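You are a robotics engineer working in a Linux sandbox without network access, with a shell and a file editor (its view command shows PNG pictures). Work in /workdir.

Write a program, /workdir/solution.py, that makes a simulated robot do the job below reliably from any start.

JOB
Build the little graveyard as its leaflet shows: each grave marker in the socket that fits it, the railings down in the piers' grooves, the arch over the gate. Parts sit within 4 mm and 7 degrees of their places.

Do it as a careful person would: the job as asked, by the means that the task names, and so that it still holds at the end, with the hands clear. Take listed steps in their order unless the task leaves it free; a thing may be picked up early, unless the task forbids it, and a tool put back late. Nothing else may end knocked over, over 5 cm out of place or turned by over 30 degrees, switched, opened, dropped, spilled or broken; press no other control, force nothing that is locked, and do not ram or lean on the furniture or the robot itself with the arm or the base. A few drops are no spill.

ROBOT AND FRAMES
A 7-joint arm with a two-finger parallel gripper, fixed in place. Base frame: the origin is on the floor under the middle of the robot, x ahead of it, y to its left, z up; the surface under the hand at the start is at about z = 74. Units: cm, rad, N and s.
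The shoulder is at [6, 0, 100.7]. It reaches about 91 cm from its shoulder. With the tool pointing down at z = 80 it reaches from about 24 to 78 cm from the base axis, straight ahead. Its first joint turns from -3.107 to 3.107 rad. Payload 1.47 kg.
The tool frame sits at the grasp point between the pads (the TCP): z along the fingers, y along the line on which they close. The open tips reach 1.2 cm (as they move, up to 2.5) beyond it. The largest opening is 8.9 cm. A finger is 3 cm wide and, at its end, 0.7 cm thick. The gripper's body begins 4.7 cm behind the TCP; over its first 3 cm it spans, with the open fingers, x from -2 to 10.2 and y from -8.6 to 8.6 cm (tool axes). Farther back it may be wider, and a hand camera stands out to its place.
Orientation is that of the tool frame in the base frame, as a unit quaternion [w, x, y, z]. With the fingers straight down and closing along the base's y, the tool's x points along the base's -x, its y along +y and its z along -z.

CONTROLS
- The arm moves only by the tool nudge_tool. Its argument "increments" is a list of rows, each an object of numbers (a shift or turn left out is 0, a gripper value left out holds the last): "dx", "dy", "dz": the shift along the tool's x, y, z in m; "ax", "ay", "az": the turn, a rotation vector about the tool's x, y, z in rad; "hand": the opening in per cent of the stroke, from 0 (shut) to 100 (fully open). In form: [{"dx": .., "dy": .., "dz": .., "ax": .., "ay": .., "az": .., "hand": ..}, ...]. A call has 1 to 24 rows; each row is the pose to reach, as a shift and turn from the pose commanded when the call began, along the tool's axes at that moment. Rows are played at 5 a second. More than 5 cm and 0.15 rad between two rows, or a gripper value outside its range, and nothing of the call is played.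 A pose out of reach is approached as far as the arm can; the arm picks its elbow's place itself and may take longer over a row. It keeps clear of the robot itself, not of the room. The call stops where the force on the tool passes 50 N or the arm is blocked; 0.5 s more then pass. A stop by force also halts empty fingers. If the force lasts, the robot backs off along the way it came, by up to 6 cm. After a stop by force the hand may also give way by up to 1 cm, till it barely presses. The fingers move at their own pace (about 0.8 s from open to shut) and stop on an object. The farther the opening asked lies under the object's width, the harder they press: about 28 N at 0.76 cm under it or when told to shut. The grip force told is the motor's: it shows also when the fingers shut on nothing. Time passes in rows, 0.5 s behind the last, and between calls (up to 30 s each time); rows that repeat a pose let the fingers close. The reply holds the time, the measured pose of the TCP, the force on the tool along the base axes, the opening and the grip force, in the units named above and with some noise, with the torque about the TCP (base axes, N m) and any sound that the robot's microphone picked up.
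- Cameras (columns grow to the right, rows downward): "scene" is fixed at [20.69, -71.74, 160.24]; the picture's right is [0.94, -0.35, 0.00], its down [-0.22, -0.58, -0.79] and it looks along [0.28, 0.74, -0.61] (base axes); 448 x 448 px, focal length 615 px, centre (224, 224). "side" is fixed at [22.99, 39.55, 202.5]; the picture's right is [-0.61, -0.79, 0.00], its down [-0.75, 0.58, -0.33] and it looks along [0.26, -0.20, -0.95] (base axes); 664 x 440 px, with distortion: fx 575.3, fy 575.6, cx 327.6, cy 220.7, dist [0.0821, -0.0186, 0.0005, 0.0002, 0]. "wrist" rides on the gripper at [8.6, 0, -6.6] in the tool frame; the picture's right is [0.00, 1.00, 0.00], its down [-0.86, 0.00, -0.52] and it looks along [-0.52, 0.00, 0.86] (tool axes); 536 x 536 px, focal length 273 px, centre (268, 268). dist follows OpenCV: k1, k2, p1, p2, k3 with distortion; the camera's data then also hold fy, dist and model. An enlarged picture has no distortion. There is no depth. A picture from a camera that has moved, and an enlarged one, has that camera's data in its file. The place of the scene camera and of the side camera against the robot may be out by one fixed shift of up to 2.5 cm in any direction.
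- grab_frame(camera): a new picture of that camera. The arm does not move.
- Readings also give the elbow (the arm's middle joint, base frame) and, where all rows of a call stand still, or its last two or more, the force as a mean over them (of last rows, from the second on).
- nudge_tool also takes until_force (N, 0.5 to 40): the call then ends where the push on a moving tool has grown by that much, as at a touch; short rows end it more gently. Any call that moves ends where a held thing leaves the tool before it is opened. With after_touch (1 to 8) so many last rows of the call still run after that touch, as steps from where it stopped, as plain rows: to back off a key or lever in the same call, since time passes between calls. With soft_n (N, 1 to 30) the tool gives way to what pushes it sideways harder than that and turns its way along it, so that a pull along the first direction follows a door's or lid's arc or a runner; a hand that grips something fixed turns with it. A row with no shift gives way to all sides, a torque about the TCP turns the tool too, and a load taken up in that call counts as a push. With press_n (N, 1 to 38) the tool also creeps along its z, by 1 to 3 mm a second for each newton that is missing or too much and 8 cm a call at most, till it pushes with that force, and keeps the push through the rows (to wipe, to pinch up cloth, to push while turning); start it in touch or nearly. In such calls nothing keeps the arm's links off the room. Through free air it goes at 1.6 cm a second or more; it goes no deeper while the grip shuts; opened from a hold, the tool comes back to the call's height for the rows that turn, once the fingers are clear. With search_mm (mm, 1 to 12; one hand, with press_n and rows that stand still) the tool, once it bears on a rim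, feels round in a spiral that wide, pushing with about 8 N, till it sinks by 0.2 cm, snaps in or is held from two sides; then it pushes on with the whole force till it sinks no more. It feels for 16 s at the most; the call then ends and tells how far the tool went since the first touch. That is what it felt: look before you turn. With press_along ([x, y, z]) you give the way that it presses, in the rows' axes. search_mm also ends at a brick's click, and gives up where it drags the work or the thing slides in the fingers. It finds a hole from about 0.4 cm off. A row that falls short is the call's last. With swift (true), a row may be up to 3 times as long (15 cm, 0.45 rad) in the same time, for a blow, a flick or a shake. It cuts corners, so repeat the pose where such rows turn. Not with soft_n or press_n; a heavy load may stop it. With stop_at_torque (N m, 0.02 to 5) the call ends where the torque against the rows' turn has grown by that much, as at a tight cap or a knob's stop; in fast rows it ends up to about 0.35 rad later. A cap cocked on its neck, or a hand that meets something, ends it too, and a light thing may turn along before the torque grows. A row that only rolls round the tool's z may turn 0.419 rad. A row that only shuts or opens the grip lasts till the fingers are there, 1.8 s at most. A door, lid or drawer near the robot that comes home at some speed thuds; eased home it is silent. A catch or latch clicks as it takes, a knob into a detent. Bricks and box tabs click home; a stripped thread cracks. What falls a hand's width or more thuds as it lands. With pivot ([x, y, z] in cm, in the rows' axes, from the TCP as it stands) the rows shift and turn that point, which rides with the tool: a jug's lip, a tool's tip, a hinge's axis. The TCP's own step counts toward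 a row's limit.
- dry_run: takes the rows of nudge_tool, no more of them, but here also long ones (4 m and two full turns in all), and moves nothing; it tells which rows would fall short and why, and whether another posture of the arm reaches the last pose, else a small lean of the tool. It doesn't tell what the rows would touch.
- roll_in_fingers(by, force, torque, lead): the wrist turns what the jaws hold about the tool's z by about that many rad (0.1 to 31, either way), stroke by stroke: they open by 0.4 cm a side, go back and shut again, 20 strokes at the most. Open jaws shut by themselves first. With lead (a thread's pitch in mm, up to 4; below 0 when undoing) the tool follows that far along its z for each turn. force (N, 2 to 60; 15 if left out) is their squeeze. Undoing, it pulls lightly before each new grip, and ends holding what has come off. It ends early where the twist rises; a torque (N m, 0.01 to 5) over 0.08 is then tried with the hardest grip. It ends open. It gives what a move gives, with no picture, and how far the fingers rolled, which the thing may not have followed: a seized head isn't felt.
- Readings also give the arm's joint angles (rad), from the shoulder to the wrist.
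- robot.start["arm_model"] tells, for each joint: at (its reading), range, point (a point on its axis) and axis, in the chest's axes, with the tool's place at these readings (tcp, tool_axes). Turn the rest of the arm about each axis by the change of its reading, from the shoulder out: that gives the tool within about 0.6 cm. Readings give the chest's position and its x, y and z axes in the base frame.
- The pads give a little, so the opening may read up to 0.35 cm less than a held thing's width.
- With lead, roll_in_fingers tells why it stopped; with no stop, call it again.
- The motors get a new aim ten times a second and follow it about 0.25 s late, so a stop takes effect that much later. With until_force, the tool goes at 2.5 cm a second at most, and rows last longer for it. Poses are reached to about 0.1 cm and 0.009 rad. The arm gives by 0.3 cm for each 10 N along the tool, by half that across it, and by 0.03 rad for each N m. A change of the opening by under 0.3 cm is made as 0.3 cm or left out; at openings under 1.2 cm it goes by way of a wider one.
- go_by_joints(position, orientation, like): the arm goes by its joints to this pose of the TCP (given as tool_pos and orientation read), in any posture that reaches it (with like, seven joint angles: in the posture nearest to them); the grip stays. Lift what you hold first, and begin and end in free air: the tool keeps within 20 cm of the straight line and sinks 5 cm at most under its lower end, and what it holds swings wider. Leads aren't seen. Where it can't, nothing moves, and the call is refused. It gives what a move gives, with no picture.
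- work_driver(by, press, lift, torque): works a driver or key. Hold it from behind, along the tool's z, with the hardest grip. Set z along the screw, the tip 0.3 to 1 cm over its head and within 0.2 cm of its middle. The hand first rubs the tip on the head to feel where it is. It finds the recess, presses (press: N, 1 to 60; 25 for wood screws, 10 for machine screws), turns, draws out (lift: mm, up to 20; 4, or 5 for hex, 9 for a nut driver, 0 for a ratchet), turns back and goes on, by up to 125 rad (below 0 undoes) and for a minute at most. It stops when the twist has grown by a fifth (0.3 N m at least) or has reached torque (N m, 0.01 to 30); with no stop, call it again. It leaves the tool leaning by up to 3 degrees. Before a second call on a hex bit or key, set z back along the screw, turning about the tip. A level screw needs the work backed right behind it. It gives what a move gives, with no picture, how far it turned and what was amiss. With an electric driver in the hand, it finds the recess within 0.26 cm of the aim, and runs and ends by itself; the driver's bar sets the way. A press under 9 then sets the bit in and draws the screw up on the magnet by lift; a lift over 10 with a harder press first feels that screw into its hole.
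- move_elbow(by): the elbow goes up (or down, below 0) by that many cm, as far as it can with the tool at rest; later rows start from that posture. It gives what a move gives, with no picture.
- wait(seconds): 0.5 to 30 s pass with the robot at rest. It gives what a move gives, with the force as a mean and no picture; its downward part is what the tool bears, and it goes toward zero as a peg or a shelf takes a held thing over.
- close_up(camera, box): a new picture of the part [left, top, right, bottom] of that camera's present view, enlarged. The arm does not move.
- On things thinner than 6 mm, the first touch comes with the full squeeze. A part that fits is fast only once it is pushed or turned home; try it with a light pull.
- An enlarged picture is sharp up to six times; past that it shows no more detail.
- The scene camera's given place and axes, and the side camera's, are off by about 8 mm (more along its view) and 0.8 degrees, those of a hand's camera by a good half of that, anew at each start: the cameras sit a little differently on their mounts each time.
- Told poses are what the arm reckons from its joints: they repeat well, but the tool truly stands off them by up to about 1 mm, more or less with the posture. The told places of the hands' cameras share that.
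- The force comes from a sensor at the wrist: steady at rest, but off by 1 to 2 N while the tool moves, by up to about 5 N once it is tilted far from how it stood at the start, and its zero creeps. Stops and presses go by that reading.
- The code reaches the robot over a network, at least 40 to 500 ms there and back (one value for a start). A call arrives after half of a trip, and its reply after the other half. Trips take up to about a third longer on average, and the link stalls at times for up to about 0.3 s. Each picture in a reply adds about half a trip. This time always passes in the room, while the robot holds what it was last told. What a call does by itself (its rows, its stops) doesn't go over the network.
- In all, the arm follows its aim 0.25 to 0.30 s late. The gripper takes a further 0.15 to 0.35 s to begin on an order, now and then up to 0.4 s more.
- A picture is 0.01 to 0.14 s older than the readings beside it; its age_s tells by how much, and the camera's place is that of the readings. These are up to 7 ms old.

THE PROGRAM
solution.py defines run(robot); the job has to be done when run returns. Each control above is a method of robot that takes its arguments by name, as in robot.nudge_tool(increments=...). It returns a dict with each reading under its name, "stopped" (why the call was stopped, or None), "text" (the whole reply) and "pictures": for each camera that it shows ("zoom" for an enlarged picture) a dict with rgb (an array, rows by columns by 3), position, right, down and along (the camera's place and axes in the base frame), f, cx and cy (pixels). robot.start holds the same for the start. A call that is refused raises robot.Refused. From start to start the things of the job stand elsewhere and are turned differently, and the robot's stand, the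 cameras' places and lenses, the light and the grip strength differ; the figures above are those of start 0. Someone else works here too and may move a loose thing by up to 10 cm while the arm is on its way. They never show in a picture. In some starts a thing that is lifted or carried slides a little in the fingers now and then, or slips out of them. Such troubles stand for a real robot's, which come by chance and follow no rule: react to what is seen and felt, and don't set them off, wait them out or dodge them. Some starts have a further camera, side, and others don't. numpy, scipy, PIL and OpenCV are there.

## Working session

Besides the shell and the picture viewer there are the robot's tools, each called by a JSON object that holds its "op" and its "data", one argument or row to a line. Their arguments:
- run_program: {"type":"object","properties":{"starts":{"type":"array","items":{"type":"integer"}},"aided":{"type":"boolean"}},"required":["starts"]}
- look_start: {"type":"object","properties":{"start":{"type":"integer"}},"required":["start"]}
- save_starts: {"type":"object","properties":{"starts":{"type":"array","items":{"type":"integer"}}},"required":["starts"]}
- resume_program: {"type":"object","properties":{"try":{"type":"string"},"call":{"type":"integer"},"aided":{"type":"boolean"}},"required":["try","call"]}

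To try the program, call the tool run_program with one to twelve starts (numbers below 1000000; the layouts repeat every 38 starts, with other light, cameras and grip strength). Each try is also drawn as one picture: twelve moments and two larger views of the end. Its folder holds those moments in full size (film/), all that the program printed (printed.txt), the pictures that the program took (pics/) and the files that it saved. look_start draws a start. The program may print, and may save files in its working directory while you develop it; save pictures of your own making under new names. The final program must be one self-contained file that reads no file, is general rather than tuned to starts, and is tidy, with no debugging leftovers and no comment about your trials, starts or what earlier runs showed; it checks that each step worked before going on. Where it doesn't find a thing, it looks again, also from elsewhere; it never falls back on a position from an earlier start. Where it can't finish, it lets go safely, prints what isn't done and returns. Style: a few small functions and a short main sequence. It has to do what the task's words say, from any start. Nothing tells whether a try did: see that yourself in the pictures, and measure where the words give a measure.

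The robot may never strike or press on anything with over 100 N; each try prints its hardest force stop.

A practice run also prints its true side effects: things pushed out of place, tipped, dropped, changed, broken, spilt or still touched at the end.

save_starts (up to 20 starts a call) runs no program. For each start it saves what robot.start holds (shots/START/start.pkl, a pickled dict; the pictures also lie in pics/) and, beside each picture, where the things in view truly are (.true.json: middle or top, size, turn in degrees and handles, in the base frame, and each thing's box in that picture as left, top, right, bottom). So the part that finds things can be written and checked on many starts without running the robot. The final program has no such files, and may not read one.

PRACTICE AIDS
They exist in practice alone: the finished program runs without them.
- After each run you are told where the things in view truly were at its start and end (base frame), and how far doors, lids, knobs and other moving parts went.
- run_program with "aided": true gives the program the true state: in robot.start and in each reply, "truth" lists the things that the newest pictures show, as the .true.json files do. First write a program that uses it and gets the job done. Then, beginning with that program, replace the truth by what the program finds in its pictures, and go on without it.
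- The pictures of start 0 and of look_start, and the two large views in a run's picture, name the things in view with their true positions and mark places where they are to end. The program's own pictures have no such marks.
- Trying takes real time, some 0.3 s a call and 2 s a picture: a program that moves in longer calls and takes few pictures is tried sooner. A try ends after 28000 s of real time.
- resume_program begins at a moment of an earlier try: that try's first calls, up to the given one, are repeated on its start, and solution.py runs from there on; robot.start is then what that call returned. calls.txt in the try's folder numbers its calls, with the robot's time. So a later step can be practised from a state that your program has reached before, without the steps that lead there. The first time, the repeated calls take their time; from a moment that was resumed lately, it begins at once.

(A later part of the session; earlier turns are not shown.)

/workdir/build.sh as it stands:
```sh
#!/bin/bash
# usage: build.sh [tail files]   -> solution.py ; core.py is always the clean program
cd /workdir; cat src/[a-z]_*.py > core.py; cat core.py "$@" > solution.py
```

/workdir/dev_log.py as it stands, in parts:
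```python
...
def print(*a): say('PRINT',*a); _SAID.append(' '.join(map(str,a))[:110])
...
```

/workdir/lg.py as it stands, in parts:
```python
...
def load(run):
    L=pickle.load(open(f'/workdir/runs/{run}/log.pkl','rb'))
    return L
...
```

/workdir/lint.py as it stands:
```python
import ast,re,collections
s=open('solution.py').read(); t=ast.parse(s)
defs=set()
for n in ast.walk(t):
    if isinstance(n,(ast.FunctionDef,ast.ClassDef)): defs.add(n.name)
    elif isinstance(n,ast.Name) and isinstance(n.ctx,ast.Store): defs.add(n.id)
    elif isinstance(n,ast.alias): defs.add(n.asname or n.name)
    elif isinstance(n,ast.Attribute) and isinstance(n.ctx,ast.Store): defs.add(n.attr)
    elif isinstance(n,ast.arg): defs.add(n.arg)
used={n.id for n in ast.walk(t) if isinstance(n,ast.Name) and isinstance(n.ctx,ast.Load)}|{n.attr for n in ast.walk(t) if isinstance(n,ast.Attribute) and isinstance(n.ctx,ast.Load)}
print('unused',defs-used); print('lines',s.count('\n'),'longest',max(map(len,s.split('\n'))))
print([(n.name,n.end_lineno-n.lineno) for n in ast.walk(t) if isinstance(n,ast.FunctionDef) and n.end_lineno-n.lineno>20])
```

```bash
cd /workdir && ./build.sh && cmp core.py solution.py && python3 lint.py && cat src/a_geometry.py src/d_picture.py
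```

```text
unused {'run', '__init__', '_'}
lines 1379 longest 123
[('fit', 22), ('best_plan', 24), ('match', 22)]
"""Builds the little graveyard in the order of its leaflet.

Every part is known as a set of convex solids. The wrist camera finds the parts by colour and
outline, and measures them by laying their edges onto those in enlarged pictures. Grasps are
chosen for reach and clearance, and each part is aimed by sight and pushed home by feel.
Lengths are in cm, and a pose is a 4 x 4 matrix.
"""
from contextlib import contextmanager
from dataclasses import dataclass, replace
from functools import cached_property, lru_cache
from itertools import product

import cv2
import numpy as np
from numpy.linalg import inv, norm
from scipy import ndimage
from scipy.optimize import least_squares
from scipy.spatial import ConvexHull
from scipy.spatial.transform import Rotation


class Trouble(Exception):
    """A step did not work out."""


@contextmanager
def attempt(robot):
    """Ends the steps within at the first one that fails, and prints why it did."""
    try:
        yield
    except (Trouble, robot.Refused, ValueError) as trouble:
        print(trouble)


# ---------------------------------------------------------------- geometry

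UP = np.array([0.0, 0.0, 1.0])
RANDOM = np.random.default_rng(0)


def pose(shift=(0, 0, 0), turn=(0, 0, 0)):
    """The pose of a shift and a rotation vector, or the poses of rows of them."""
    matrix = np.tile(np.eye(4), (*np.shape(turn)[:-1], 1, 1))
    matrix[..., :3, :3] = Rotation.from_rotvec(turn).as_matrix()
    matrix[..., :3, 3] = shift
    return matrix


def upright(x, y, z, yaw=0.0):
    return pose((x, y, z), yaw * UP)


def aligned(source, target):
    """The least turn that takes one direction to another."""
    return pose(turn=Rotation.align_vectors([target], [source])[0].as_rotvec())


def raised(matrix, height):
    return pose(height * UP) @ matrix


def turn_of(matrix):
    return Rotation.from_matrix(matrix[:3, :3]).as_rotvec()


def apart(first, second):
    """How far apart two poses are; a tenth of a radian counts as 1 cm."""
    change = inv(first) @ second
    return max(norm(change[:3, 3]), 10 * norm(turn_of(change)))


def apply(matrix, points):
    """The points moved by a pose, or by each of several."""
    shift = matrix[:3, 3] if matrix.ndim == 2 else matrix[:, None, :3, 3]
    return np.asarray(points, float) @ np.swapaxes(matrix[..., :3, :3], -1, -2) + shift


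def unit(vectors):
    return vectors / np.maximum(norm(vectors, axis=-1, keepdims=True), 1e-9)


def in_chunks(function, rows, size=2000):
    """The function's values for many rows, worked out a few at a time to spare memory."""
    return np.concatenate([function(rows[i:i + size]) for i in range(0, len(rows), size)])


def rect(width, depth, x=0.0, y=0.0):
    return np.array([(-1, -1), (1, -1), (1, 1), (-1, 1)]) * (width / 2, depth / 2) + (x, y)


def polygon(radius, corners, x=0.0, y=0.0):
    angles = np.arange(corners) * 2 * np.pi / corners
    return np.c_[x + radius * np.cos(angles), y + radius * np.sin(angles)]


def stack(*levels):
    """The corners of a solid, from pairs of an outline and its height."""
    return np.vstack([np.c_[outline, np.full(len(outline), z)] for outline, z in levels])


def block(width, depth, bottom, top, x=0.0, y=0.0, bevel=0.0):
    outline = rect(width, depth, x, y)
    cap = rect(width - 2 * bevel, depth - 2 * bevel, x, y)
    return stack((outline, bottom), (outline, top - bevel), (cap, top))


def slab(profile, thickness):
    return np.array([(x, side * thickness / 2, z) for x, z in profile for side in (-1, 1)])


def hull_edges(hull):
    """Yields both ends of each edge of a convex solid and the normals of its two faces."""
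    normals = hull.equations[:, :3]
    for face, neighbours in enumerate(hull.neighbors):
        for other in neighbours[neighbours > face]:
            if normals[face] @ normals[other] < 0.9995:
                ends = np.intersect1d(hull.simplices[face], hull.simplices[other])
                yield *hull.points[ends], normals[face], normals[other]


class Shape:
    """Convex solids with points along their edges; marks are outlines drawn at z = 0."""

    def __init__(self, solids, marks=(), step=0.15):
        hulls = [ConvexHull(solid) for solid in solids]
        faces = [np.unique(hull.equations.round(5), axis=0) for hull in hulls]
        self.planes = np.array([np.resize(f, (max(map(len, faces)), 4)) for f in faces])
        self.corners = np.vstack(solids)
        self.centre = (self.corners.min(0) + self.corners.max(0)) / 2
        self.extent = self.corners.max(0) - self.centre
        self.radius = norm(self.corners - self.centre, axis=1).max()
        edges = [edge for hull in hulls for edge in hull_edges(hull)]
        for mark in marks:
            ends = stack((mark, 0))
            edges += [(a, b, UP, -UP) for a, b in zip(ends, np.roll(ends, 1, 0))]
        samples = []
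        for a, b, first, second in edges:
            count = max(1, round(norm(b - a) / step))
            samples += [(a + (b - a) * (i + 0.5) / count, unit(b - a), first, second)
                        for i in range(count)]
        samples = np.array(samples)
        touching = (self.distances(samples[:, 0]) < 0.02).sum(1)
        self.points, self.along, *self.normals = samples[touching <= 1].transpose(1, 0, 2)
        self.skin = np.vstack([self.points, self.corners])

    @cached_property
    def probes(self):
        """Two sets of points: spread through the inside, and just outside."""
        points = self.centre + RANDOM.uniform(-1, 1, (20000, 3)) * (self.extent + 1)
        depth = in_chunks(self.distances, points).min(1)
        return np.array([points[depth < -0.08][:60], points[(depth > 0.5) & (depth < 1)][:60]])

    def distances(self, points):
        """How far each point lies outside each solid (at least; below zero inside)."""
        return (self.planes[..., :3] @ points.T + self.planes[..., 3:]).max(1).T

    def hides(self, eye, points):
        outside = (self.planes[..., :3] @ eye + self.planes[..., 3] + 0.01)[..., None]
        rate = self.planes[..., :3] @ (points - eye).T
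        crossing = -outside / np.where(abs(rate) < 1e-9, 1e-9, rate)
        enter = np.where(rate < -1e-9, crossing, 0).max(1)
        leave = np.where(rate < -1e-9, 1, crossing).min(1)
        return ((enter > 0) & (enter < np.minimum(leave, 1))).any(0)

    def outline(self, eye):
        """Tells which edge points show from eye: the silhouette and the sharp creases."""
        first, second = [(normal * unit(eye - self.points)).sum(1) for normal in self.normals]
        sharp = (self.normals[0] * self.normals[1]).sum(1) < 0.8
        shown = ((first > 0) != (second > 0)) | (sharp & (np.minimum(first, second) > 0.1))
        shown[shown] = ~self.hides(eye, self.points[shown])
        return shown


@dataclass(eq=False)
class Thing:
    shape: Shape
    pose: np.ndarray

    @property
    def centre(self):
        return apply(self.pose, self.shape.centre)

    @property
    def corners(self):
        return apply(self.pose, self.shape.corners)

    @property
    def bottom(self):
        return self.corners[:, 2].min()

    def hides(self, eye, points):
        rays = unit(points - eye)
        near = norm(np.cross(rays, self.centre - eye), axis=1) < self.shape.radius
        local = inv(self.pose)
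        near[near] = self.shape.hides(apply(local, eye), apply(local, points[near]))
        return near

    def gap(self, other):
        """The clearance between two things, counted up to 1 cm."""
        least = 1.0
        for a, b in ((self, other), (other, self)):
            points = apply(inv(b.pose) @ a.pose, a.shape.skin)
            near = points[(abs(points - b.shape.centre) < b.shape.extent + 1).all(1)]
            least = b.shape.distances(near).min(initial=least)
        return least


# ---------------------------------------------------------------- pictures

def camera_pose(data):
    axes = Rotation.from_matrix(np.c_[data["right"], data["down"], data["along"]])
    return pose(data["position"], axes.as_rotvec())


def sample(image, pixels, how=cv2.INTER_LINEAR):
    """The image's values at rows by columns of pixel positions."""
    return cv2.remap(image, pixels.astype(np.float32), None, how)


def tints(rgb):
    """Purple against green, red against blue, and the brightness, all as logarithms."""
    red, green, blue = np.log(np.moveaxis(rgb, -1, 0) + 6)
    return np.stack([red + blue - 2 * green, red - blue, green], -1)


class Picture:
    """A picture of the wrist camera, taken where the arm now stands."""

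    def __init__(self, data, arm):
        self.arm, self.tool, self.focal = arm, arm.pose, data["f"]
        self.middle = np.array([data["cx"], data["cy"]]) - 0.5
        self.hand = hand_at(self.tool, arm.opening)
        rgb = cv2.GaussianBlur(data["rgb"].astype(np.float32), (0, 0), 0.8)
        light = (cv2.GaussianBlur(rgb, (0, 0), 5) + 10) ** 0.6
        dx, dy = [cv2.Sobel(rgb, -1, i, 1 - i) / light for i in (1, 0)]
        self.slopes = np.dstack([(dx * dx - dy * dy).sum(2), 2 * (dx * dy).sum(2)])
        self.grain = np.sqrt(np.median(norm(self.slopes, axis=2)))
        self.tints, self.blurred = tints(rgb).astype(np.float16), {}

    @property
    def pose(self):
        return self.tool @ self.arm.mount

    def project(self, points):
        local = apply(inv(self.pose), points)
        return local[..., :2] / np.maximum(local[..., 2:], 1e-3) * self.focal + self.middle

    def rays(self, pixels):
        return np.c_[(pixels - self.middle) / self.focal, np.ones(len(pixels))] @ self.pose[:3, :3].T

    def shows(self, points, others=()):
        """Tells which points lie in the picture and are hidden neither by the hand nor by others."""
        pixels = self.project(points)
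        shown = ((pixels > 4) & (pixels < np.array(self.tints.shape[1::-1]) - 5)).all(1)
        for thing in () if others is None else (self.hand, *others):
            shown[shown] = ~thing.hides(self.pose[:3, 3], points[shown])
        return shown

    def outline(self, thing, others=()):
        """The thing's edge points that show here, and the edges' directions in the picture."""
        shape = thing.shape
        shown = shape.outline(apply(inv(thing.pose), self.pose[:3, 3]))
        points, ahead = [apply(thing.pose, (shape.points + k * shape.along)[shown]) for k in (0, 0.01)]
        shown = self.shows(points, [other for other in others if other is not thing])
        return points[shown], unit(self.project(ahead[shown]) - self.project(points[shown]))

    def edges(self, blur):
        """The edges' directions, of one strength and blurred by so many pixels."""
        if blur not in self.blurred:
            edges = self.slopes / (norm(self.slopes, axis=2, keepdims=True) + (4 * self.grain) ** 2)
            self.blurred = {blur: cv2.GaussianBlur(edges.astype(np.float32), (0, 0), blur)}
        return self.blurred[blur]

    def match(self, thing, others, reach):
        """Looks for an edge within reach of each point of the thing's outline.

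        Returns the points, the normals of the planes through the camera and the edges found,
        how clear those edges are and how much they count, and the size of a pixel at each point.
        """
        points, tangents = self.outline(thing, others)
        if not len(points):
            return points, points, *np.zeros((3, 0))
        pixel = (points - self.pose[:3, 3]) @ self.pose[:3, 2] / self.focal
        span = max(2.0, reach / pixel.mean())
        steps = np.arange(-int(span) - 1, int(span) + 1.1, 0.5)
        pixels, normals = self.project(points), tangents[:, ::-1] * (1, -1)
        slopes = sample(self.slopes, pixels[:, None] + steps[:, None] * normals[:, None], cv2.INTER_CUBIC)
        strength = np.sqrt(np.maximum((slopes * doubled(normals)[:, None]).sum(2), 0))
        before, middle, after = strength[:, :-2], strength[:, 1:-1], strength[:, 2:]
        merit = np.sqrt(middle) * np.exp(-(steps[1:-1] / span) ** 2) * (middle >= np.maximum(before, after))
        best = np.arange(len(points)), merit.argmax(1)
        bend = np.minimum(before + after - 2 * middle, -1e-9)[best]
        offset = steps[1:-1][best[1]] + np.clip((before - after)[best] / bend / 4, -0.5, 0.5)
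        found = pixels + offset[:, None] * normals
        clear = np.clip(middle[best] * (merit[best] > 0) / self.grain / 2 - 0.75, 0, 1)
        return points, unit(np.cross(self.rays(found), self.rays(found + tangents))), clear, rarity(tangents), pixel


def doubled(normals):
    """Directions at twice their angle, so that an edge and its reverse are the same."""
    x, y = normals[..., 0], normals[..., 1]
    return np.stack([x * x - y * y, 2 * x * y], -1)


def rarity(tangents):
    """Weights that give the few edges across a thing about as much say as the many along it."""
    bins = np.round(np.arctan2(*tangents.T) * 4 / np.pi).astype(int) % 4
    weights = 1 / (15 + np.bincount(bins)[bins])
    return weights / weights.mean()


def lever_rows(frame, points, planes):
    """How the points' distances from their planes change as frame shifts and turns."""
    return np.c_[planes, np.cross(points - frame[:3, 3], planes)] @ np.kron(np.eye(2), frame[:3, :3])


def fit(things, pictures, others, frame, spread, reach):
    """Moves the things as one till their edges lie on those within reach in the pictures.

    spread tells how far they may shift along and turn about the axes of frame.
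    Returns the share of their outline that was found.
    """
    relative = [inv(frame) @ thing.pose for thing in things]
    stiffness, change = np.diag(1 / np.square(spread)), np.zeros(6)
    for span in np.geomspace(reach, 0.05, 7):
        found = []
        for picture, thing in product(pictures, things):
            points, planes, clear, weights, pixel = picture.match(thing, others, span)
            misses = ((points - picture.pose[:3, 3]) * planes).sum(1)
            found.append((lever_rows(frame, points, planes), misses, clear * weights, pixel))
        rows, misses, clear, pixel = map(np.concatenate, zip(*found))
        noise, step = np.maximum(span / 3, 0.6 * pixel), np.zeros(6)
        for _ in range(4):
            weighted = rows.T * clear / (noise ** 2 + (misses + rows @ step) ** 2) / 4
            step = -np.linalg.solve(weighted @ rows + stiffness, weighted @ misses + stiffness @ change)
        change += step
        for thing, place in zip(things, relative):
            thing.pose = frame @ pose(change[:3], change[3:]) @ place
    return (clear * (abs(misses + rows @ step) < np.maximum(0.04, pixel))).sum() / max(len(clear), 40)


def scan(thing, pictures, others, frame, moves, blur):
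    """Gives the thing that one of the moves (poses in frame) which best lays its outline on edges."""
    moves = frame @ moves @ inv(frame)
    scores, count = np.zeros(len(moves)), 0
    for picture in pictures:
        points, tangents = picture.outline(thing, others)
        if len(points) < 10:
            continue
        every = 1 + len(points) // 120
        points, tangents = points[::every], tangents[::every]
        edges = picture.edges(max(1, round(2 * blur * picture.focal / norm(thing.centre - picture.pose[:3, 3]))) / 2)
        met = in_chunks(lambda some: sample(edges, picture.project(apply(some, points))), moves)
        scores -= np.tensordot(met, doubled(tangents) * rarity(tangents)[:, None])
        count += len(points)
    thing.pose = moves[scores.argmax()] @ thing.pose
    return scores.max() / max(count, 60)


def lay(thing, pictures, others, frame, searches, spread, blur):
    """Fits the thing after each search, a set of moves; a later one has to show clearly better.

    Returns the share of the thing's outline that was found.
    """
    best, start = -1.0, thing.pose
    for moves in searches:
        guess = replace(thing, pose=start)
        scan(guess, pictures, others, frame, moves, blur)
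        share = fit([guess], pictures, others, frame, spread, 2 * blur + 0.03)
        if share > best + 0.06:
            best, thing.pose = share, guess.pose
    return best


def grid(**spans):
    """All poses made of the given shifts x, y, z and turns a, b, c, each as a limit and a step."""
    axes = [np.arange(-round(spans[k][0] / spans[k][1]), round(spans[k][0] / spans[k][1]) + 1) * spans[k][1]
            if k in spans else [0.0] for k in "xyzabc"]
    moves = np.array(list(product(*axes)))
    return pose(moves[:, :3], moves[:, 3:])


def jitter(shape, size, count):
    """Random poses in a shape's frame that move it by about size; the first leaves it be."""
    moves = RANDOM.normal(0, size, (count, 6)) * (np.arange(count) > 0)[:, None]
    levers = np.sqrt(shape.extent @ shape.extent - shape.extent ** 2)
    return pose(shape.centre) @ pose(moves[:, :3], 1.3 * moves[:, 3:] / levers) @ pose(-shape.centre)
```

```bash
cd /workdir && sed -n '38,200p' src/e_arm.py
```

```text
    def reach(self, *goals, opening=None):
        """Goes through the goals in free air; tells whether the tool got to the last."""
        for way in (goals, goals[-1:]):
            if stopped := self.nudge(way, 3.5, opening, rest=2):
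                raise Trouble(f"a move was stopped: {stopped}")
            off, miss = apart(goals[-1], self.pose), inv(self.aimed) @ self.pose
            self.aimed = self.aimed @ pose(0.25 * miss[:3, 3], 0.25 * turn_of(miss)) if off < 0.2 else self.pose
            if not 0.2 <= off < 3:
                break
        return off < 0.8

    def move(self, *goals, opening=None):
        if not self.reach(*goals, opening=opening):
            raise Trouble("a move fell short")

    def lifted(self, goal):
        """The present pose, raised to the height of goal."""
        return within_reach(raised(self.aimed, max(0, (goal - self.aimed)[2, 3])))

    def travel(self, goal, opening=None):
        """A long move, first up to the goal's height; a twisted arm, or one that falls short, goes back and unwinds."""
        start, twist = self.lifted(goal), max(abs(self.joints[2]) + 0.5, abs(self.joints[4]))
        if twist > (2 if self.shut else 1.5) or self.joints[5] < 0.3 or not self.reach(start, goal, opening=opening):
            self.reach(start)
            self.unwind()
            self.move(goal, opening=opening)
        if 0.35 < abs(self.joints[2]) < 1:
            self.read(self.robot.move_elbow(by=20))
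            self.aimed = self.pose
            self.move(goal)

    def feel(self, *goals, force=6.0, step=0.5):
        """Goes through the goals till something pushes back."""
        self.nudge(goals, step, until_force=force)

    def grip(self, opening):
        self.nudge([self.aimed], 1, opening, rest=5)
        self.shut = opening == 0

    def unwind(self):
        """Brings the hand high over the table, with the elbow up and the wrist straight."""
        self.nudge([self.lifted(HOME)], 3.5)
        x, y, z, w = Rotation.from_matrix(HOME[:3, :3]).as_quat().tolist()
        with attempt(self.robot):
            self.read(self.robot.go_by_joints(position=HOME[:3, 3].tolist(), orientation=[w, x, y, z], like=POSTURE))
        self.aimed = self.pose

    def look(self, points=None, margin=1.0):
        """A picture of the wrist camera, enlarged to show the points with a margin."""
        box = [48, 0, 488, 440]
        if points is not None:
            local = apply(inv(self.pose @ self.mount), points)
            pixels = np.clip(local[:, :2] / np.maximum(local[:, 2:], 1) * 273 + 268, 0, 536)
            size = int(np.clip(np.ptp(pixels, axis=0).max() + 2 * margin * 273 / local[:, 2].mean(), 90, 500))
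            left, top = np.clip((pixels.min(0) + pixels.max(0) - size) / 2, 0, 536 - size).astype(int).tolist()
            box = [left, top, left + size, top + size]
        return Picture(self.robot.close_up(camera="wrist", box=box)["pictures"]["zoom"], self)
```

{"op": "run_program", "data": {
  "starts": [134,135,136,137,138,139,171]
}}

```text
start 134: the program ran to its end; ended at 756 s after 343 calls; force stops 0; side effects: none; picture: runs/035_start134/film.png
truly, at the start (base frame, cm): short corner pier middle [51.3, 17.5, 79.0], turned -90.0 degrees; tall gate pier middle [60.8, 25.5, 80.3], turned 0.0 degrees; tall gate pier middle [60.3, -21.5, 80.3], turned -90.0 degrees; short corner pier middle [51.8, 25.0, 79.0], turned 0.0 degrees; fence railing middle [69.3, 18.5, 77.4], turned -90.0 degrees; fence railing middle [69.3, 6.5, 77.4], turned -90.0 degrees; graveyard gate middle [69.3, -4.5, 78.6], turned -90.0 degrees; gate arch middle [71.9, -14.0, 78.0], turned 25.0 degrees; round headstone middle [64.2, -26.1, 78.3], turned 10.0 degrees; pointed obelisk middle [60.9, 13.4, 79.8], turned 149.0 degrees; grave cross middle [38.6, 4.6, 78.1], turned -34.0 degrees; graveyard ground middle [55.8, -3.0, 76.2], turned -90.0 degrees; little graveyard board middle [61.8, -3.0, 75.0], turned -90.0 degrees
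truly, at the end (base frame, cm): short corner pier middle [50.7, -14.1, 79.6], turned -90.0 degrees; tall gate pier middle [50.7, 0.6, 81.0], turned -90.0 degrees; tall gate pier middle [50.7, -6.6, 81.0], turned -90.0 degrees; short corner pier middle [50.7, 8.2, 79.6], turned -90.0 degrees; fence railing middle [50.7, 4.4, 79.6], turned -90.0 degrees; fence railing middle [50.7, -10.3, 79.6], turned -90.0 degrees; graveyard gate middle [50.6, -3.0, 79.6], turned -90.0 degrees; gate arch middle [50.7, -2.9, 88.7], turned 90.0 degrees; round headstone middle [60.1, 4.8, 78.9], turned 90.0 degrees; pointed obelisk middle [60.1, -3.0, 80.4], turned 30.0 degrees; grave cross middle [60.0, -10.8, 79.6], turned -90.0 degrees; tea towel middle [54.8, -50.3, 76.0], its own corners [[54.2, -63.5, 74.1], [60.8, -52.1, 74.2], [49.1, -39.8, 74.1], [52.1, -58.7, 75.9]], 23% lying open; graveyard ground middle [55.8, -3.0, 76.2], turned -90.0 degrees; little graveyard board middle [61.8, -3.0, 75.0], turned -90.0 degrees

start 135: the program ran to its end; ended at 838 s after 350 calls; force stops 0; side effects: none; picture: runs/035_start135/film.png
truly, at the start (base frame, cm): short corner pier middle [51.3, 27.5, 79.0], turned -90.0 degrees; tall gate pier middle [60.8, 35.5, 80.3], turned 0.0 degrees; tall gate pier middle [60.3, -11.5, 80.3], turned -90.0 degrees; short corner pier middle [51.8, 35.0, 79.0], turned 0.0 degrees; fence railing middle [69.3, 28.5, 77.4], turned -90.0 degrees; fence railing middle [69.3, 16.5, 77.4], turned -90.0 degrees; graveyard gate middle [69.3, 5.5, 78.6], turned -90.0 degrees; gate arch middle [69.3, -10.6, 78.0], turned 135.0 degrees; round headstone middle [69.9, -23.9, 78.3], turned 119.0 degrees; pointed obelisk middle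 [61.2, 29.0, 79.8], turned -54.0 degrees; grave cross middle [36.7, 6.5, 78.1], turned -109.0 degrees; graveyard ground middle [55.8, 7.0, 76.2], turned -90.0 degrees; little graveyard board middle [61.8, 7.0, 75.0], turned -90.0 degrees
truly, at the end (base frame, cm): short corner pier middle [50.6, -4.1, 79.6], turned -90.0 degrees; tall gate pier middle [50.6, 10.6, 81.0], turned -90.0 degrees; tall gate pier middle [50.6, 3.4, 81.0], turned -90.0 degrees; short corner pier middle [50.6, 18.2, 79.6], turned -90.0 degrees; fence railing middle [50.7, 14.5, 79.6], turned -90.0 degrees; fence railing middle [50.6, -0.3, 79.6], turned -90.0 degrees; graveyard gate middle [50.6, 7.0, 79.6], turned -90.0 degrees; gate arch middle [50.7, 7.1, 88.7], turned -90.0 degrees; round headstone middle [60.1, 14.8, 78.9], turned 90.0 degrees; pointed obelisk middle [60.0, 7.0, 80.4], turned -30.0 degrees; grave cross middle [60.0, -0.7, 79.6], turned -90.0 degrees; tea towel middle [54.8, -40.3, 76.0], its own corners [[54.1, -53.5, 74.1], [60.7, -42.1, 74.2], [49.1, -29.8, 74.1], [52.1, -48.7, 75.9]], 23% lying open; graveyard ground middle [55.8, 7.0, 76.2], turned -90.0 degrees; little graveyard board middle [61.8, 7.0, 75.0], turned -90.0 degrees; little graveyard leaflet middle [89.4, 4.0, 87.3], turned -91.0 degrees

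start 136: the program ran to its end; ended at 1063 s after 443 calls; force stops 0; side effects: none; picture: runs/035_start136/film.png
truly, at the start (base frame, cm): short corner pier middle [51.3, 7.5, 79.0], turned -90.0 degrees; tall gate pier middle [60.8, 15.5, 80.3], turned 0.0 degrees; tall gate pier middle [60.3, -31.5, 80.3], turned -90.0 degrees; short corner pier middle [51.8, 15.0, 79.0], turned 0.0 degrees; fence railing middle [69.3, 8.5, 77.4], turned -90.0 degrees; fence railing middle [69.3, -3.5, 77.4], turned -90.0 degrees; graveyard gate middle [69.3, -14.5, 78.6], turned -90.0 degrees; gate arch middle [68.2, -34.6, 78.0], turned 23.0 degrees; round headstone middle [59.9, -35.1, 78.3], turned -157.0 degrees; pointed obelisk middle [76.4, -0.8, 79.8], turned -91.0 degrees; grave cross middle [54.8, -39.6, 79.0], turned 159.0 degrees; graveyard ground middle [55.8, -13.0, 76.2], turned -90.0 degrees
truly, at the end (base frame, cm): short corner pier middle [50.7, -24.2, 79.6], turned -90.0 degrees; tall gate pier middle [50.7, -9.4, 81.0], turned -90.0 degrees; tall gate pier middle [50.7, -16.6, 81.0], turned -90.0 degrees; short corner pier middle [50.6, -1.8, 79.6], turned -90.0 degrees; fence railing middle [50.7, -5.6, 79.6], turned -90.0 degrees; fence railing middle [50.7, -20.4, 79.6], turned -90.0 degrees; graveyard gate middle [50.6, -13.0, 79.6], turned -90.0 degrees; gate arch middle [50.7, -12.9, 88.7], turned 90.0 degrees; round headstone middle [60.1, -5.2, 78.9], turned -90.0 degrees; pointed obelisk middle [60.0, -12.9, 80.4], turned -30.0 degrees; grave cross middle [60.1, -20.8, 79.6], turned 90.0 degrees; tea towel middle [54.8, -60.3, 76.0], its own corners [[54.2, -73.5, 74.1], [60.8, -62.1, 74.2], [49.1, -49.8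, 74.1], [52.1, -68.7, 75.9]], 23% lying open; graveyard ground middle [55.8, -13.0, 76.2], turned -90.0 degrees; little graveyard board middle [61.8, -13.0, 75.0], turned -90.0 degrees
a move was stopped: stopped in row 7: the held thing left the tool; the commanded pose is now the measured one
a move was stopped: stopped in row 8: the held thing left the tool; the commanded pose is now the measured one

start 137: the program ran to its end; ended at 784 s after 354 calls; force stops 0; side effects: none; picture: runs/035_start137/film.png
truly, at the start (base frame, cm): short corner pier middle [51.3, 27.5, 79.0], turned -90.0 degrees; tall gate pier middle [60.8, 35.5, 80.3], turned 0.0 degrees; tall gate pier middle [60.3, -11.5, 80.3], turned -90.0 degrees; short corner pier middle [51.8, 35.0, 79.0], turned 0.0 degrees; fence railing middle [69.3, 28.5, 77.4], turned -90.0 degrees; fence railing middle [69.3, 16.5, 77.4], turned -90.0 degrees; graveyard gate middle [69.3, 5.5, 78.6], turned -90.0 degrees; gate arch middle [73.8, -6.8, 78.0], turned -110.0 degrees; round headstone middle [74.6, -18.8, 78.3], turned 169.0 degrees; pointed obelisk middle [74.9, 21.8, 79.8], turned 54.0 degrees; grave cross middle [40.7, 10.4, 78.1], turned 116.0 degrees; graveyard ground middle [55.8, 7.0, 76.2], turned -90.0 degrees; little graveyard board middle [61.8, 7.0, 75.0], turned -90.0 degrees
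truly, at the end (base frame, cm): short corner pier middle [50.7, -4.2, 79.6], turned -90.0 degrees; tall gate pier middle [50.6, 10.6, 81.0], turned -91.0 degrees; tall gate pier middle [50.7, 3.4, 81.0], turned -90.0 degrees; short corner pier middle [50.7, 18.3, 79.6], turned -90.0 degrees; fence railing middle [50.7, 14.5, 79.6], turned -90.0 degrees; fence railing middle [50.6, -0.4, 79.6], turned -90.0 degrees; graveyard gate middle [50.6, 7.0, 79.6], turned -90.0 degrees; gate arch middle [50.6, 7.1, 88.7], turned 90.0 degrees; round headstone middle [60.1, 14.8, 78.9], turned -90.0 degrees; pointed obelisk middle [60.1, 7.1, 80.4], turned 90.0 degrees; grave cross middle [60.1, -0.7, 79.6], turned -90.0 degrees; tea towel middle [54.8, -40.3, 76.0], its own corners [[54.1, -53.5, 74.1], [60.7, -42.1, 74.2], [49.1, -29.8, 74.1], [52.1, -48.7, 75.9]], 23% lying open; graveyard ground middle [55.8, 7.0, 76.2], turned -90.0 degrees; little graveyard board middle [61.8, 7.0, 75.0], turned -90.0 degrees

start 138: the program ran to its end; ended at 811 s after 327 calls; force stops 0; side effects: none; picture: runs/035_start138/film.png
truly, at the start (base frame, cm): short corner pier middle [51.3, 17.5, 79.0], turned -90.0 degrees; tall gate pier middle [60.8, 25.5, 80.3], turned 0.0 degrees; tall gate pier middle [60.3, -21.5, 80.3], turned -90.0 degrees; short corner pier middle [51.8, 25.0, 79.0], turned 0.0 degrees; fence railing middle [69.3, 18.5, 77.4], turned -90.0 degrees; fence railing middle [69.3, 6.5, 77.4], turned -90.0 degrees; graveyard gate middle [69.3, -4.5, 78.6], turned -90.0 degrees; gate arch middle [74.5, -15.6, 78.0], turned 100.0 degrees; round headstone middle [69.3, -28.9, 78.3], turned -65.0 degrees; pointed obelisk middle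 [60.3, 16.5, 79.8], turned -60.0 degrees; grave cross middle [50.9, -33.9, 79.0], turned 179.0 degrees; graveyard ground middle [55.8, -3.0, 76.2], turned -90.0 degrees; little graveyard board middle [61.8, -3.0, 75.0], turned -90.0 degrees
truly, at the end (base frame, cm): short corner pier middle [50.6, -14.2, 79.6], turned -89.0 degrees; tall gate pier middle [50.7, 0.6, 81.0], turned -90.0 degrees; tall gate pier middle [50.6, -6.6, 81.0], turned -90.0 degrees; short corner pier middle [50.7, 8.2, 79.6], turned -90.0 degrees; fence railing middle [50.7, 4.5, 79.6], turned -90.0 degrees; fence railing middle [50.6, -10.3, 79.6], turned -90.0 degrees; graveyard gate middle [50.6, -3.0, 79.6], turned -90.0 degrees; gate arch middle [50.6, -3.0, 88.7], turned -90.0 degrees; round headstone middle [60.1, 4.8, 78.9], turned 90.0 degrees; pointed obelisk middle [60.1, -3.0, 80.4], turned -90.0 degrees; grave cross middle [60.0, -10.8, 79.6], turned -90.0 degrees; tea towel middle [54.8, -50.3, 76.0], its own corners [[54.1, -63.6, 74.1], [60.7, -52.1, 74.2], [49.1, -39.8, 74.1], [52.0, -58.8, 75.9]], 23% lying open; graveyard ground middle [55.8, -3.0, 76.2], turned -90.0 degrees; little graveyard board middle [61.8, -3.0, 75.0], turned -90.0 degrees

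start 139: the program ran to its end; ended at 803 s after 340 calls; force stops 0; side effects: none; picture: runs/035_start139/film.png
truly, at the start (base frame, cm): short corner pier middle [51.3, 17.5, 79.0], turned -90.0 degrees; tall gate pier middle [60.8, 25.5, 80.3], turned 0.0 degrees; tall gate pier middle [60.3, -21.5, 80.3], turned -90.0 degrees; short corner pier middle [51.8, 25.0, 79.0], turned 0.0 degrees; fence railing middle [69.3, 18.5, 77.4], turned -90.0 degrees; fence railing middle [69.3, 6.5, 77.4], turned -90.0 degrees; graveyard gate middle [69.3, -4.5, 78.6], turned -90.0 degrees; gate arch middle [73.2, -22.2, 78.0], turned -119.0 degrees; round headstone middle [66.4, -29.4, 78.3], turned -159.0 degrees; pointed obelisk middle [73.1, 2.1, 79.8], turned 16.0 degrees; grave cross middle [55.3, -21.7, 79.0], turned 136.0 degrees; graveyard ground middle [55.8, -3.0, 76.2], turned -90.0 degrees; little graveyard board middle [61.8, -3.0, 75.0], turned -90.0 degrees; tea towel middle [54.8, -50.3, 76.0], its own corners [[54.2, -63.5, 74.1], [60.8, -52.1, 74.2], [49.1, -39.8, 74.1], [52.1, -58.7, 75.9]], 23% lying open
truly, at the end (base frame, cm): short corner pier middle [50.6, -14.2, 79.6], turned -90.0 degrees; tall gate pier middle [50.6, 0.6, 81.0], turned -91.0 degrees; tall gate pier middle [50.7, -6.6, 81.0], turned -90.0 degrees; short corner pier middle [50.6, 8.2, 79.6], turned -90.0 degrees; fence railing middle [50.7, 4.5, 79.6], turned -90.0 degrees; fence railing middle [50.6, -10.4, 79.6], turned -91.0 degrees; graveyard gate middle [50.6, -3.0, 79.6], turned -90.0 degrees; gate arch middle [50.7, -2.9, 88.7], turned 90.0 degrees; round headstone middle [60.1, 4.9, 78.9], turned 90.0 degrees; pointed obelisk middle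 [60.1, -3.0, 80.4], turned -30.0 degrees; grave cross middle [60.0, -10.8, 79.6], turned 90.0 degrees; tea towel middle [54.8, -50.3, 76.0], its own corners [[54.2, -63.5, 74.1], [60.8, -52.1, 74.2], [49.1, -39.8, 74.1], [52.1, -58.7, 75.9]], 23% lying open; graveyard ground middle [55.8, -3.0, 76.2], turned -90.0 degrees; little graveyard board middle [61.8, -3.0, 75.0], turned -90.0 degrees

start 171: the program ran to its end; ended at 932 s after 418 calls; force stops 0; side effects: none; picture: runs/035_start171/film.png
truly, at the start (base frame, cm): short corner pier middle [56.3, 12.5, 79.0], turned -90.0 degrees; tall gate pier middle [65.8, 20.5, 80.3], turned 0.0 degrees; tall gate pier middle [65.3, -26.5, 80.3], turned -90.0 degrees; short corner pier middle [56.8, 20.0, 79.0], turned 0.0 degrees; fence railing middle [74.3, 13.5, 77.4], turned -90.0 degrees; fence railing middle [74.3, 1.5, 77.4], turned -90.0 degrees; graveyard gate middle [74.3, -9.5, 78.6], turned -90.0 degrees; gate arch middle [77.7, -1.9, 78.0], turned 96.0 degrees; round headstone middle [72.2, -31.4, 78.3], turned 103.0 degrees; pointed obelisk middle [65.3, 11.5, 79.8], turned -60.0 degrees; grave cross middle [43.2, -34.7, 75.6], turned 140.0 degrees
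truly, at the end (base frame, cm): short corner pier middle [55.7, -19.2, 79.6], turned -90.0 degrees; tall gate pier middle [55.7, -4.4, 81.0], turned -90.0 degrees; tall gate pier middle [55.7, -11.6, 81.0], turned -90.0 degrees; short corner pier middle [55.7, 3.2, 79.6], turned -90.0 degrees; fence railing middle [55.7, -0.6, 79.6], turned -90.0 degrees; fence railing middle [55.7, -15.5, 79.6], turned -90.0 degrees; graveyard gate middle [55.6, -8.0, 79.6], turned -90.0 degrees; gate arch middle [55.7, -8.0, 88.7], turned -90.0 degrees; round headstone middle [65.1, -0.2, 78.9], turned 90.0 degrees; pointed obelisk middle [65.1, -8.0, 80.4], turned -90.0 degrees; grave cross middle [65.1, -15.8, 79.6], turned 90.0 degrees; tea towel middle [59.8, -55.3, 76.0], its own corners [[59.1, -68.6, 74.1], [65.7, -57.1, 74.2], [54.1, -44.8, 74.1], [57.0, -63.8, 75.9]], 23% lying open; graveyard ground middle [60.8, -8.0, 76.2], turned -90.0 degrees; little graveyard board middle [66.8, -8.0, 75.0], turned -90.0 degrees
the cross does not show in the fingers
```

View /workdir/runs/035_start135/film.png

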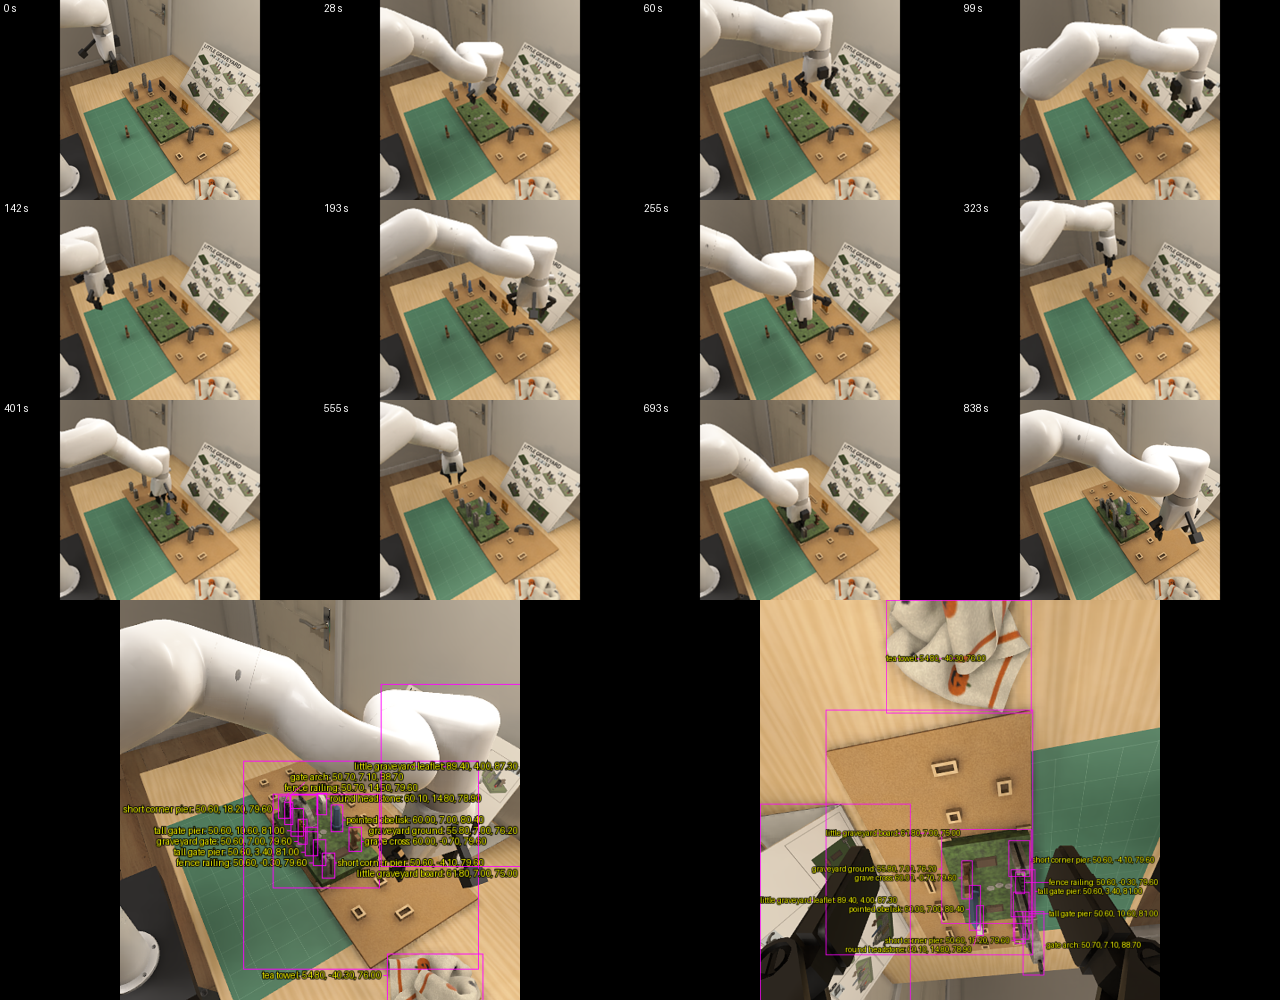

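```bash
cd /workdir && python3 - <<'E'
import json,glob
for n in range(38):
    out=set()
    for f in glob.glob(f'shots/{n}/pics/*.true.json'):
        j=json.load(open(f))
        for t in (j if isinstance(j,list) else j['things']):
            if 'leaflet' in t['name'] or 'ground' in t['name']: out.add((t['name'][-7:],tuple(t['centre'][:2]),t['yaw']))
    print(n,sorted(out))
E
ls runs/035_start135/film
```

```text
0 [(' ground', (55.8, 17.0), -90.0)]
1 [(' ground', (60.8, -13.0), -90.0)]
2 [(' ground', (60.8, -8.0), -90.0)]
3 [(' ground', (60.8, 2.0), -90.0)]
4 [(' ground', (55.8, -13.0), -90.0)]
5 [(' ground', (60.8, -13.0), -90.0)]
6 []
7 [(' ground', (60.8, -18.0), -90.0)]
8 [(' ground', (55.8, -3.0), -90.0)]
9 [(' ground', (55.8, -8.0), -90.0)]
10 []
11 [(' ground', (55.8, -3.0), -90.0)]
12 [(' ground', (55.8, 7.0), -90.0)]
13 []
14 [(' ground', (55.8, -3.0), -90.0)]
15 [(' ground', (55.8, 17.0), -90.0)]
16 [(' ground', (55.8, -3.0), -90.0)]
17 [(' ground', (55.8, 7.0), -90.0)]
18 [(' ground', (55.8, -3.0), -90.0)]
19 [(' ground', (60.8, -8.0), -90.0)]
20 [(' ground', (55.8, -3.0), -90.0)]
21 [(' ground', (55.8, 7.0), -90.0)]
22 [(' ground', (55.8, -13.0), -90.0)]
23 [(' ground', (55.8, 7.0), -90.0)]
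24 []
25 [(' ground', (55.8, -3.0), -90.0)]
26 [(' ground', (55.8, -23.0), -90.0)]
27 [(' ground', (55.8, -13.0), -90.0)]
28 [(' ground', (55.8, -8.0), -90.0)]
29 [(' ground', (55.8, -13.0), -90.0)]
30 [(' ground', (55.8, 17.0), -90.0)]
31 [(' ground', (55.8, -3.0), -90.0)]
32 [(' ground', (60.8, -18.0), -90.0)]
33 []
34 [(' ground', (55.8, -8.0), -90.0)]
35 [(' ground', (55.8, -3.0), -90.0)]
36 [(' ground', (55.8, -3.0), -90.0)]
37 [(' ground', (55.8, -3.0), -90.0)]
00_0s.png
01_28s.png
02_60s.png
03_99s.png
04_142s.png
05_193s.png
06_255s.png
07_323s.png
08_401s.png
09_555s.png
10_693s.png
11_838s.png
```

```bash
cd /workdir && python3 - <<'E'
import cv2,glob,numpy as np
fs=sorted(glob.glob('runs/035_start135/film/*.png'))
ims=[cv2.imread(f) for f in fs]; print(ims[0].shape)
h,w=ims[0].shape[:2]
cr=[cv2.resize(i[int(.05*h):int(.75*h),int(.55*w):],None,fx=1,fy=1) for i in ims]
a=ims[0].astype(int)
for f,i in zip(fs,ims):
    r=cv2.phaseCorrelate(*[cv2.cvtColor(x[int(.42*h):int(.66*h),int(.82*w):],cv2.COLOR_BGR2GRAY).astype(np.float32) for x in (ims[0],i)])
    print(f[-12:],np.round(r[0],1),round(r[1],2))
cv2.imwrite('v/a.png',np.vstack([np.hstack(cr[i:i+6]) for i in (0,6)]))
E
```

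```text
(400, 640, 3)
lm/00_0s.png [60. 48.] 0.0
m/01_28s.png [60. 48.] 0.0
m/02_60s.png [60. 48.] 0.0
m/03_99s.png [60. 48.] 0.0
/04_142s.png [60. 48.] 0.0
/05_193s.png [60. 48.] 0.0
/06_255s.png [60. 48.] 0.0
/07_323s.png [60. 48.] 0.0
/08_401s.png [60. 48.] 0.0
/09_555s.png [60. 48.] 0.0
/10_693s.png [60. 48.] 0.0
/11_838s.png [60. 48.] 0.0
```

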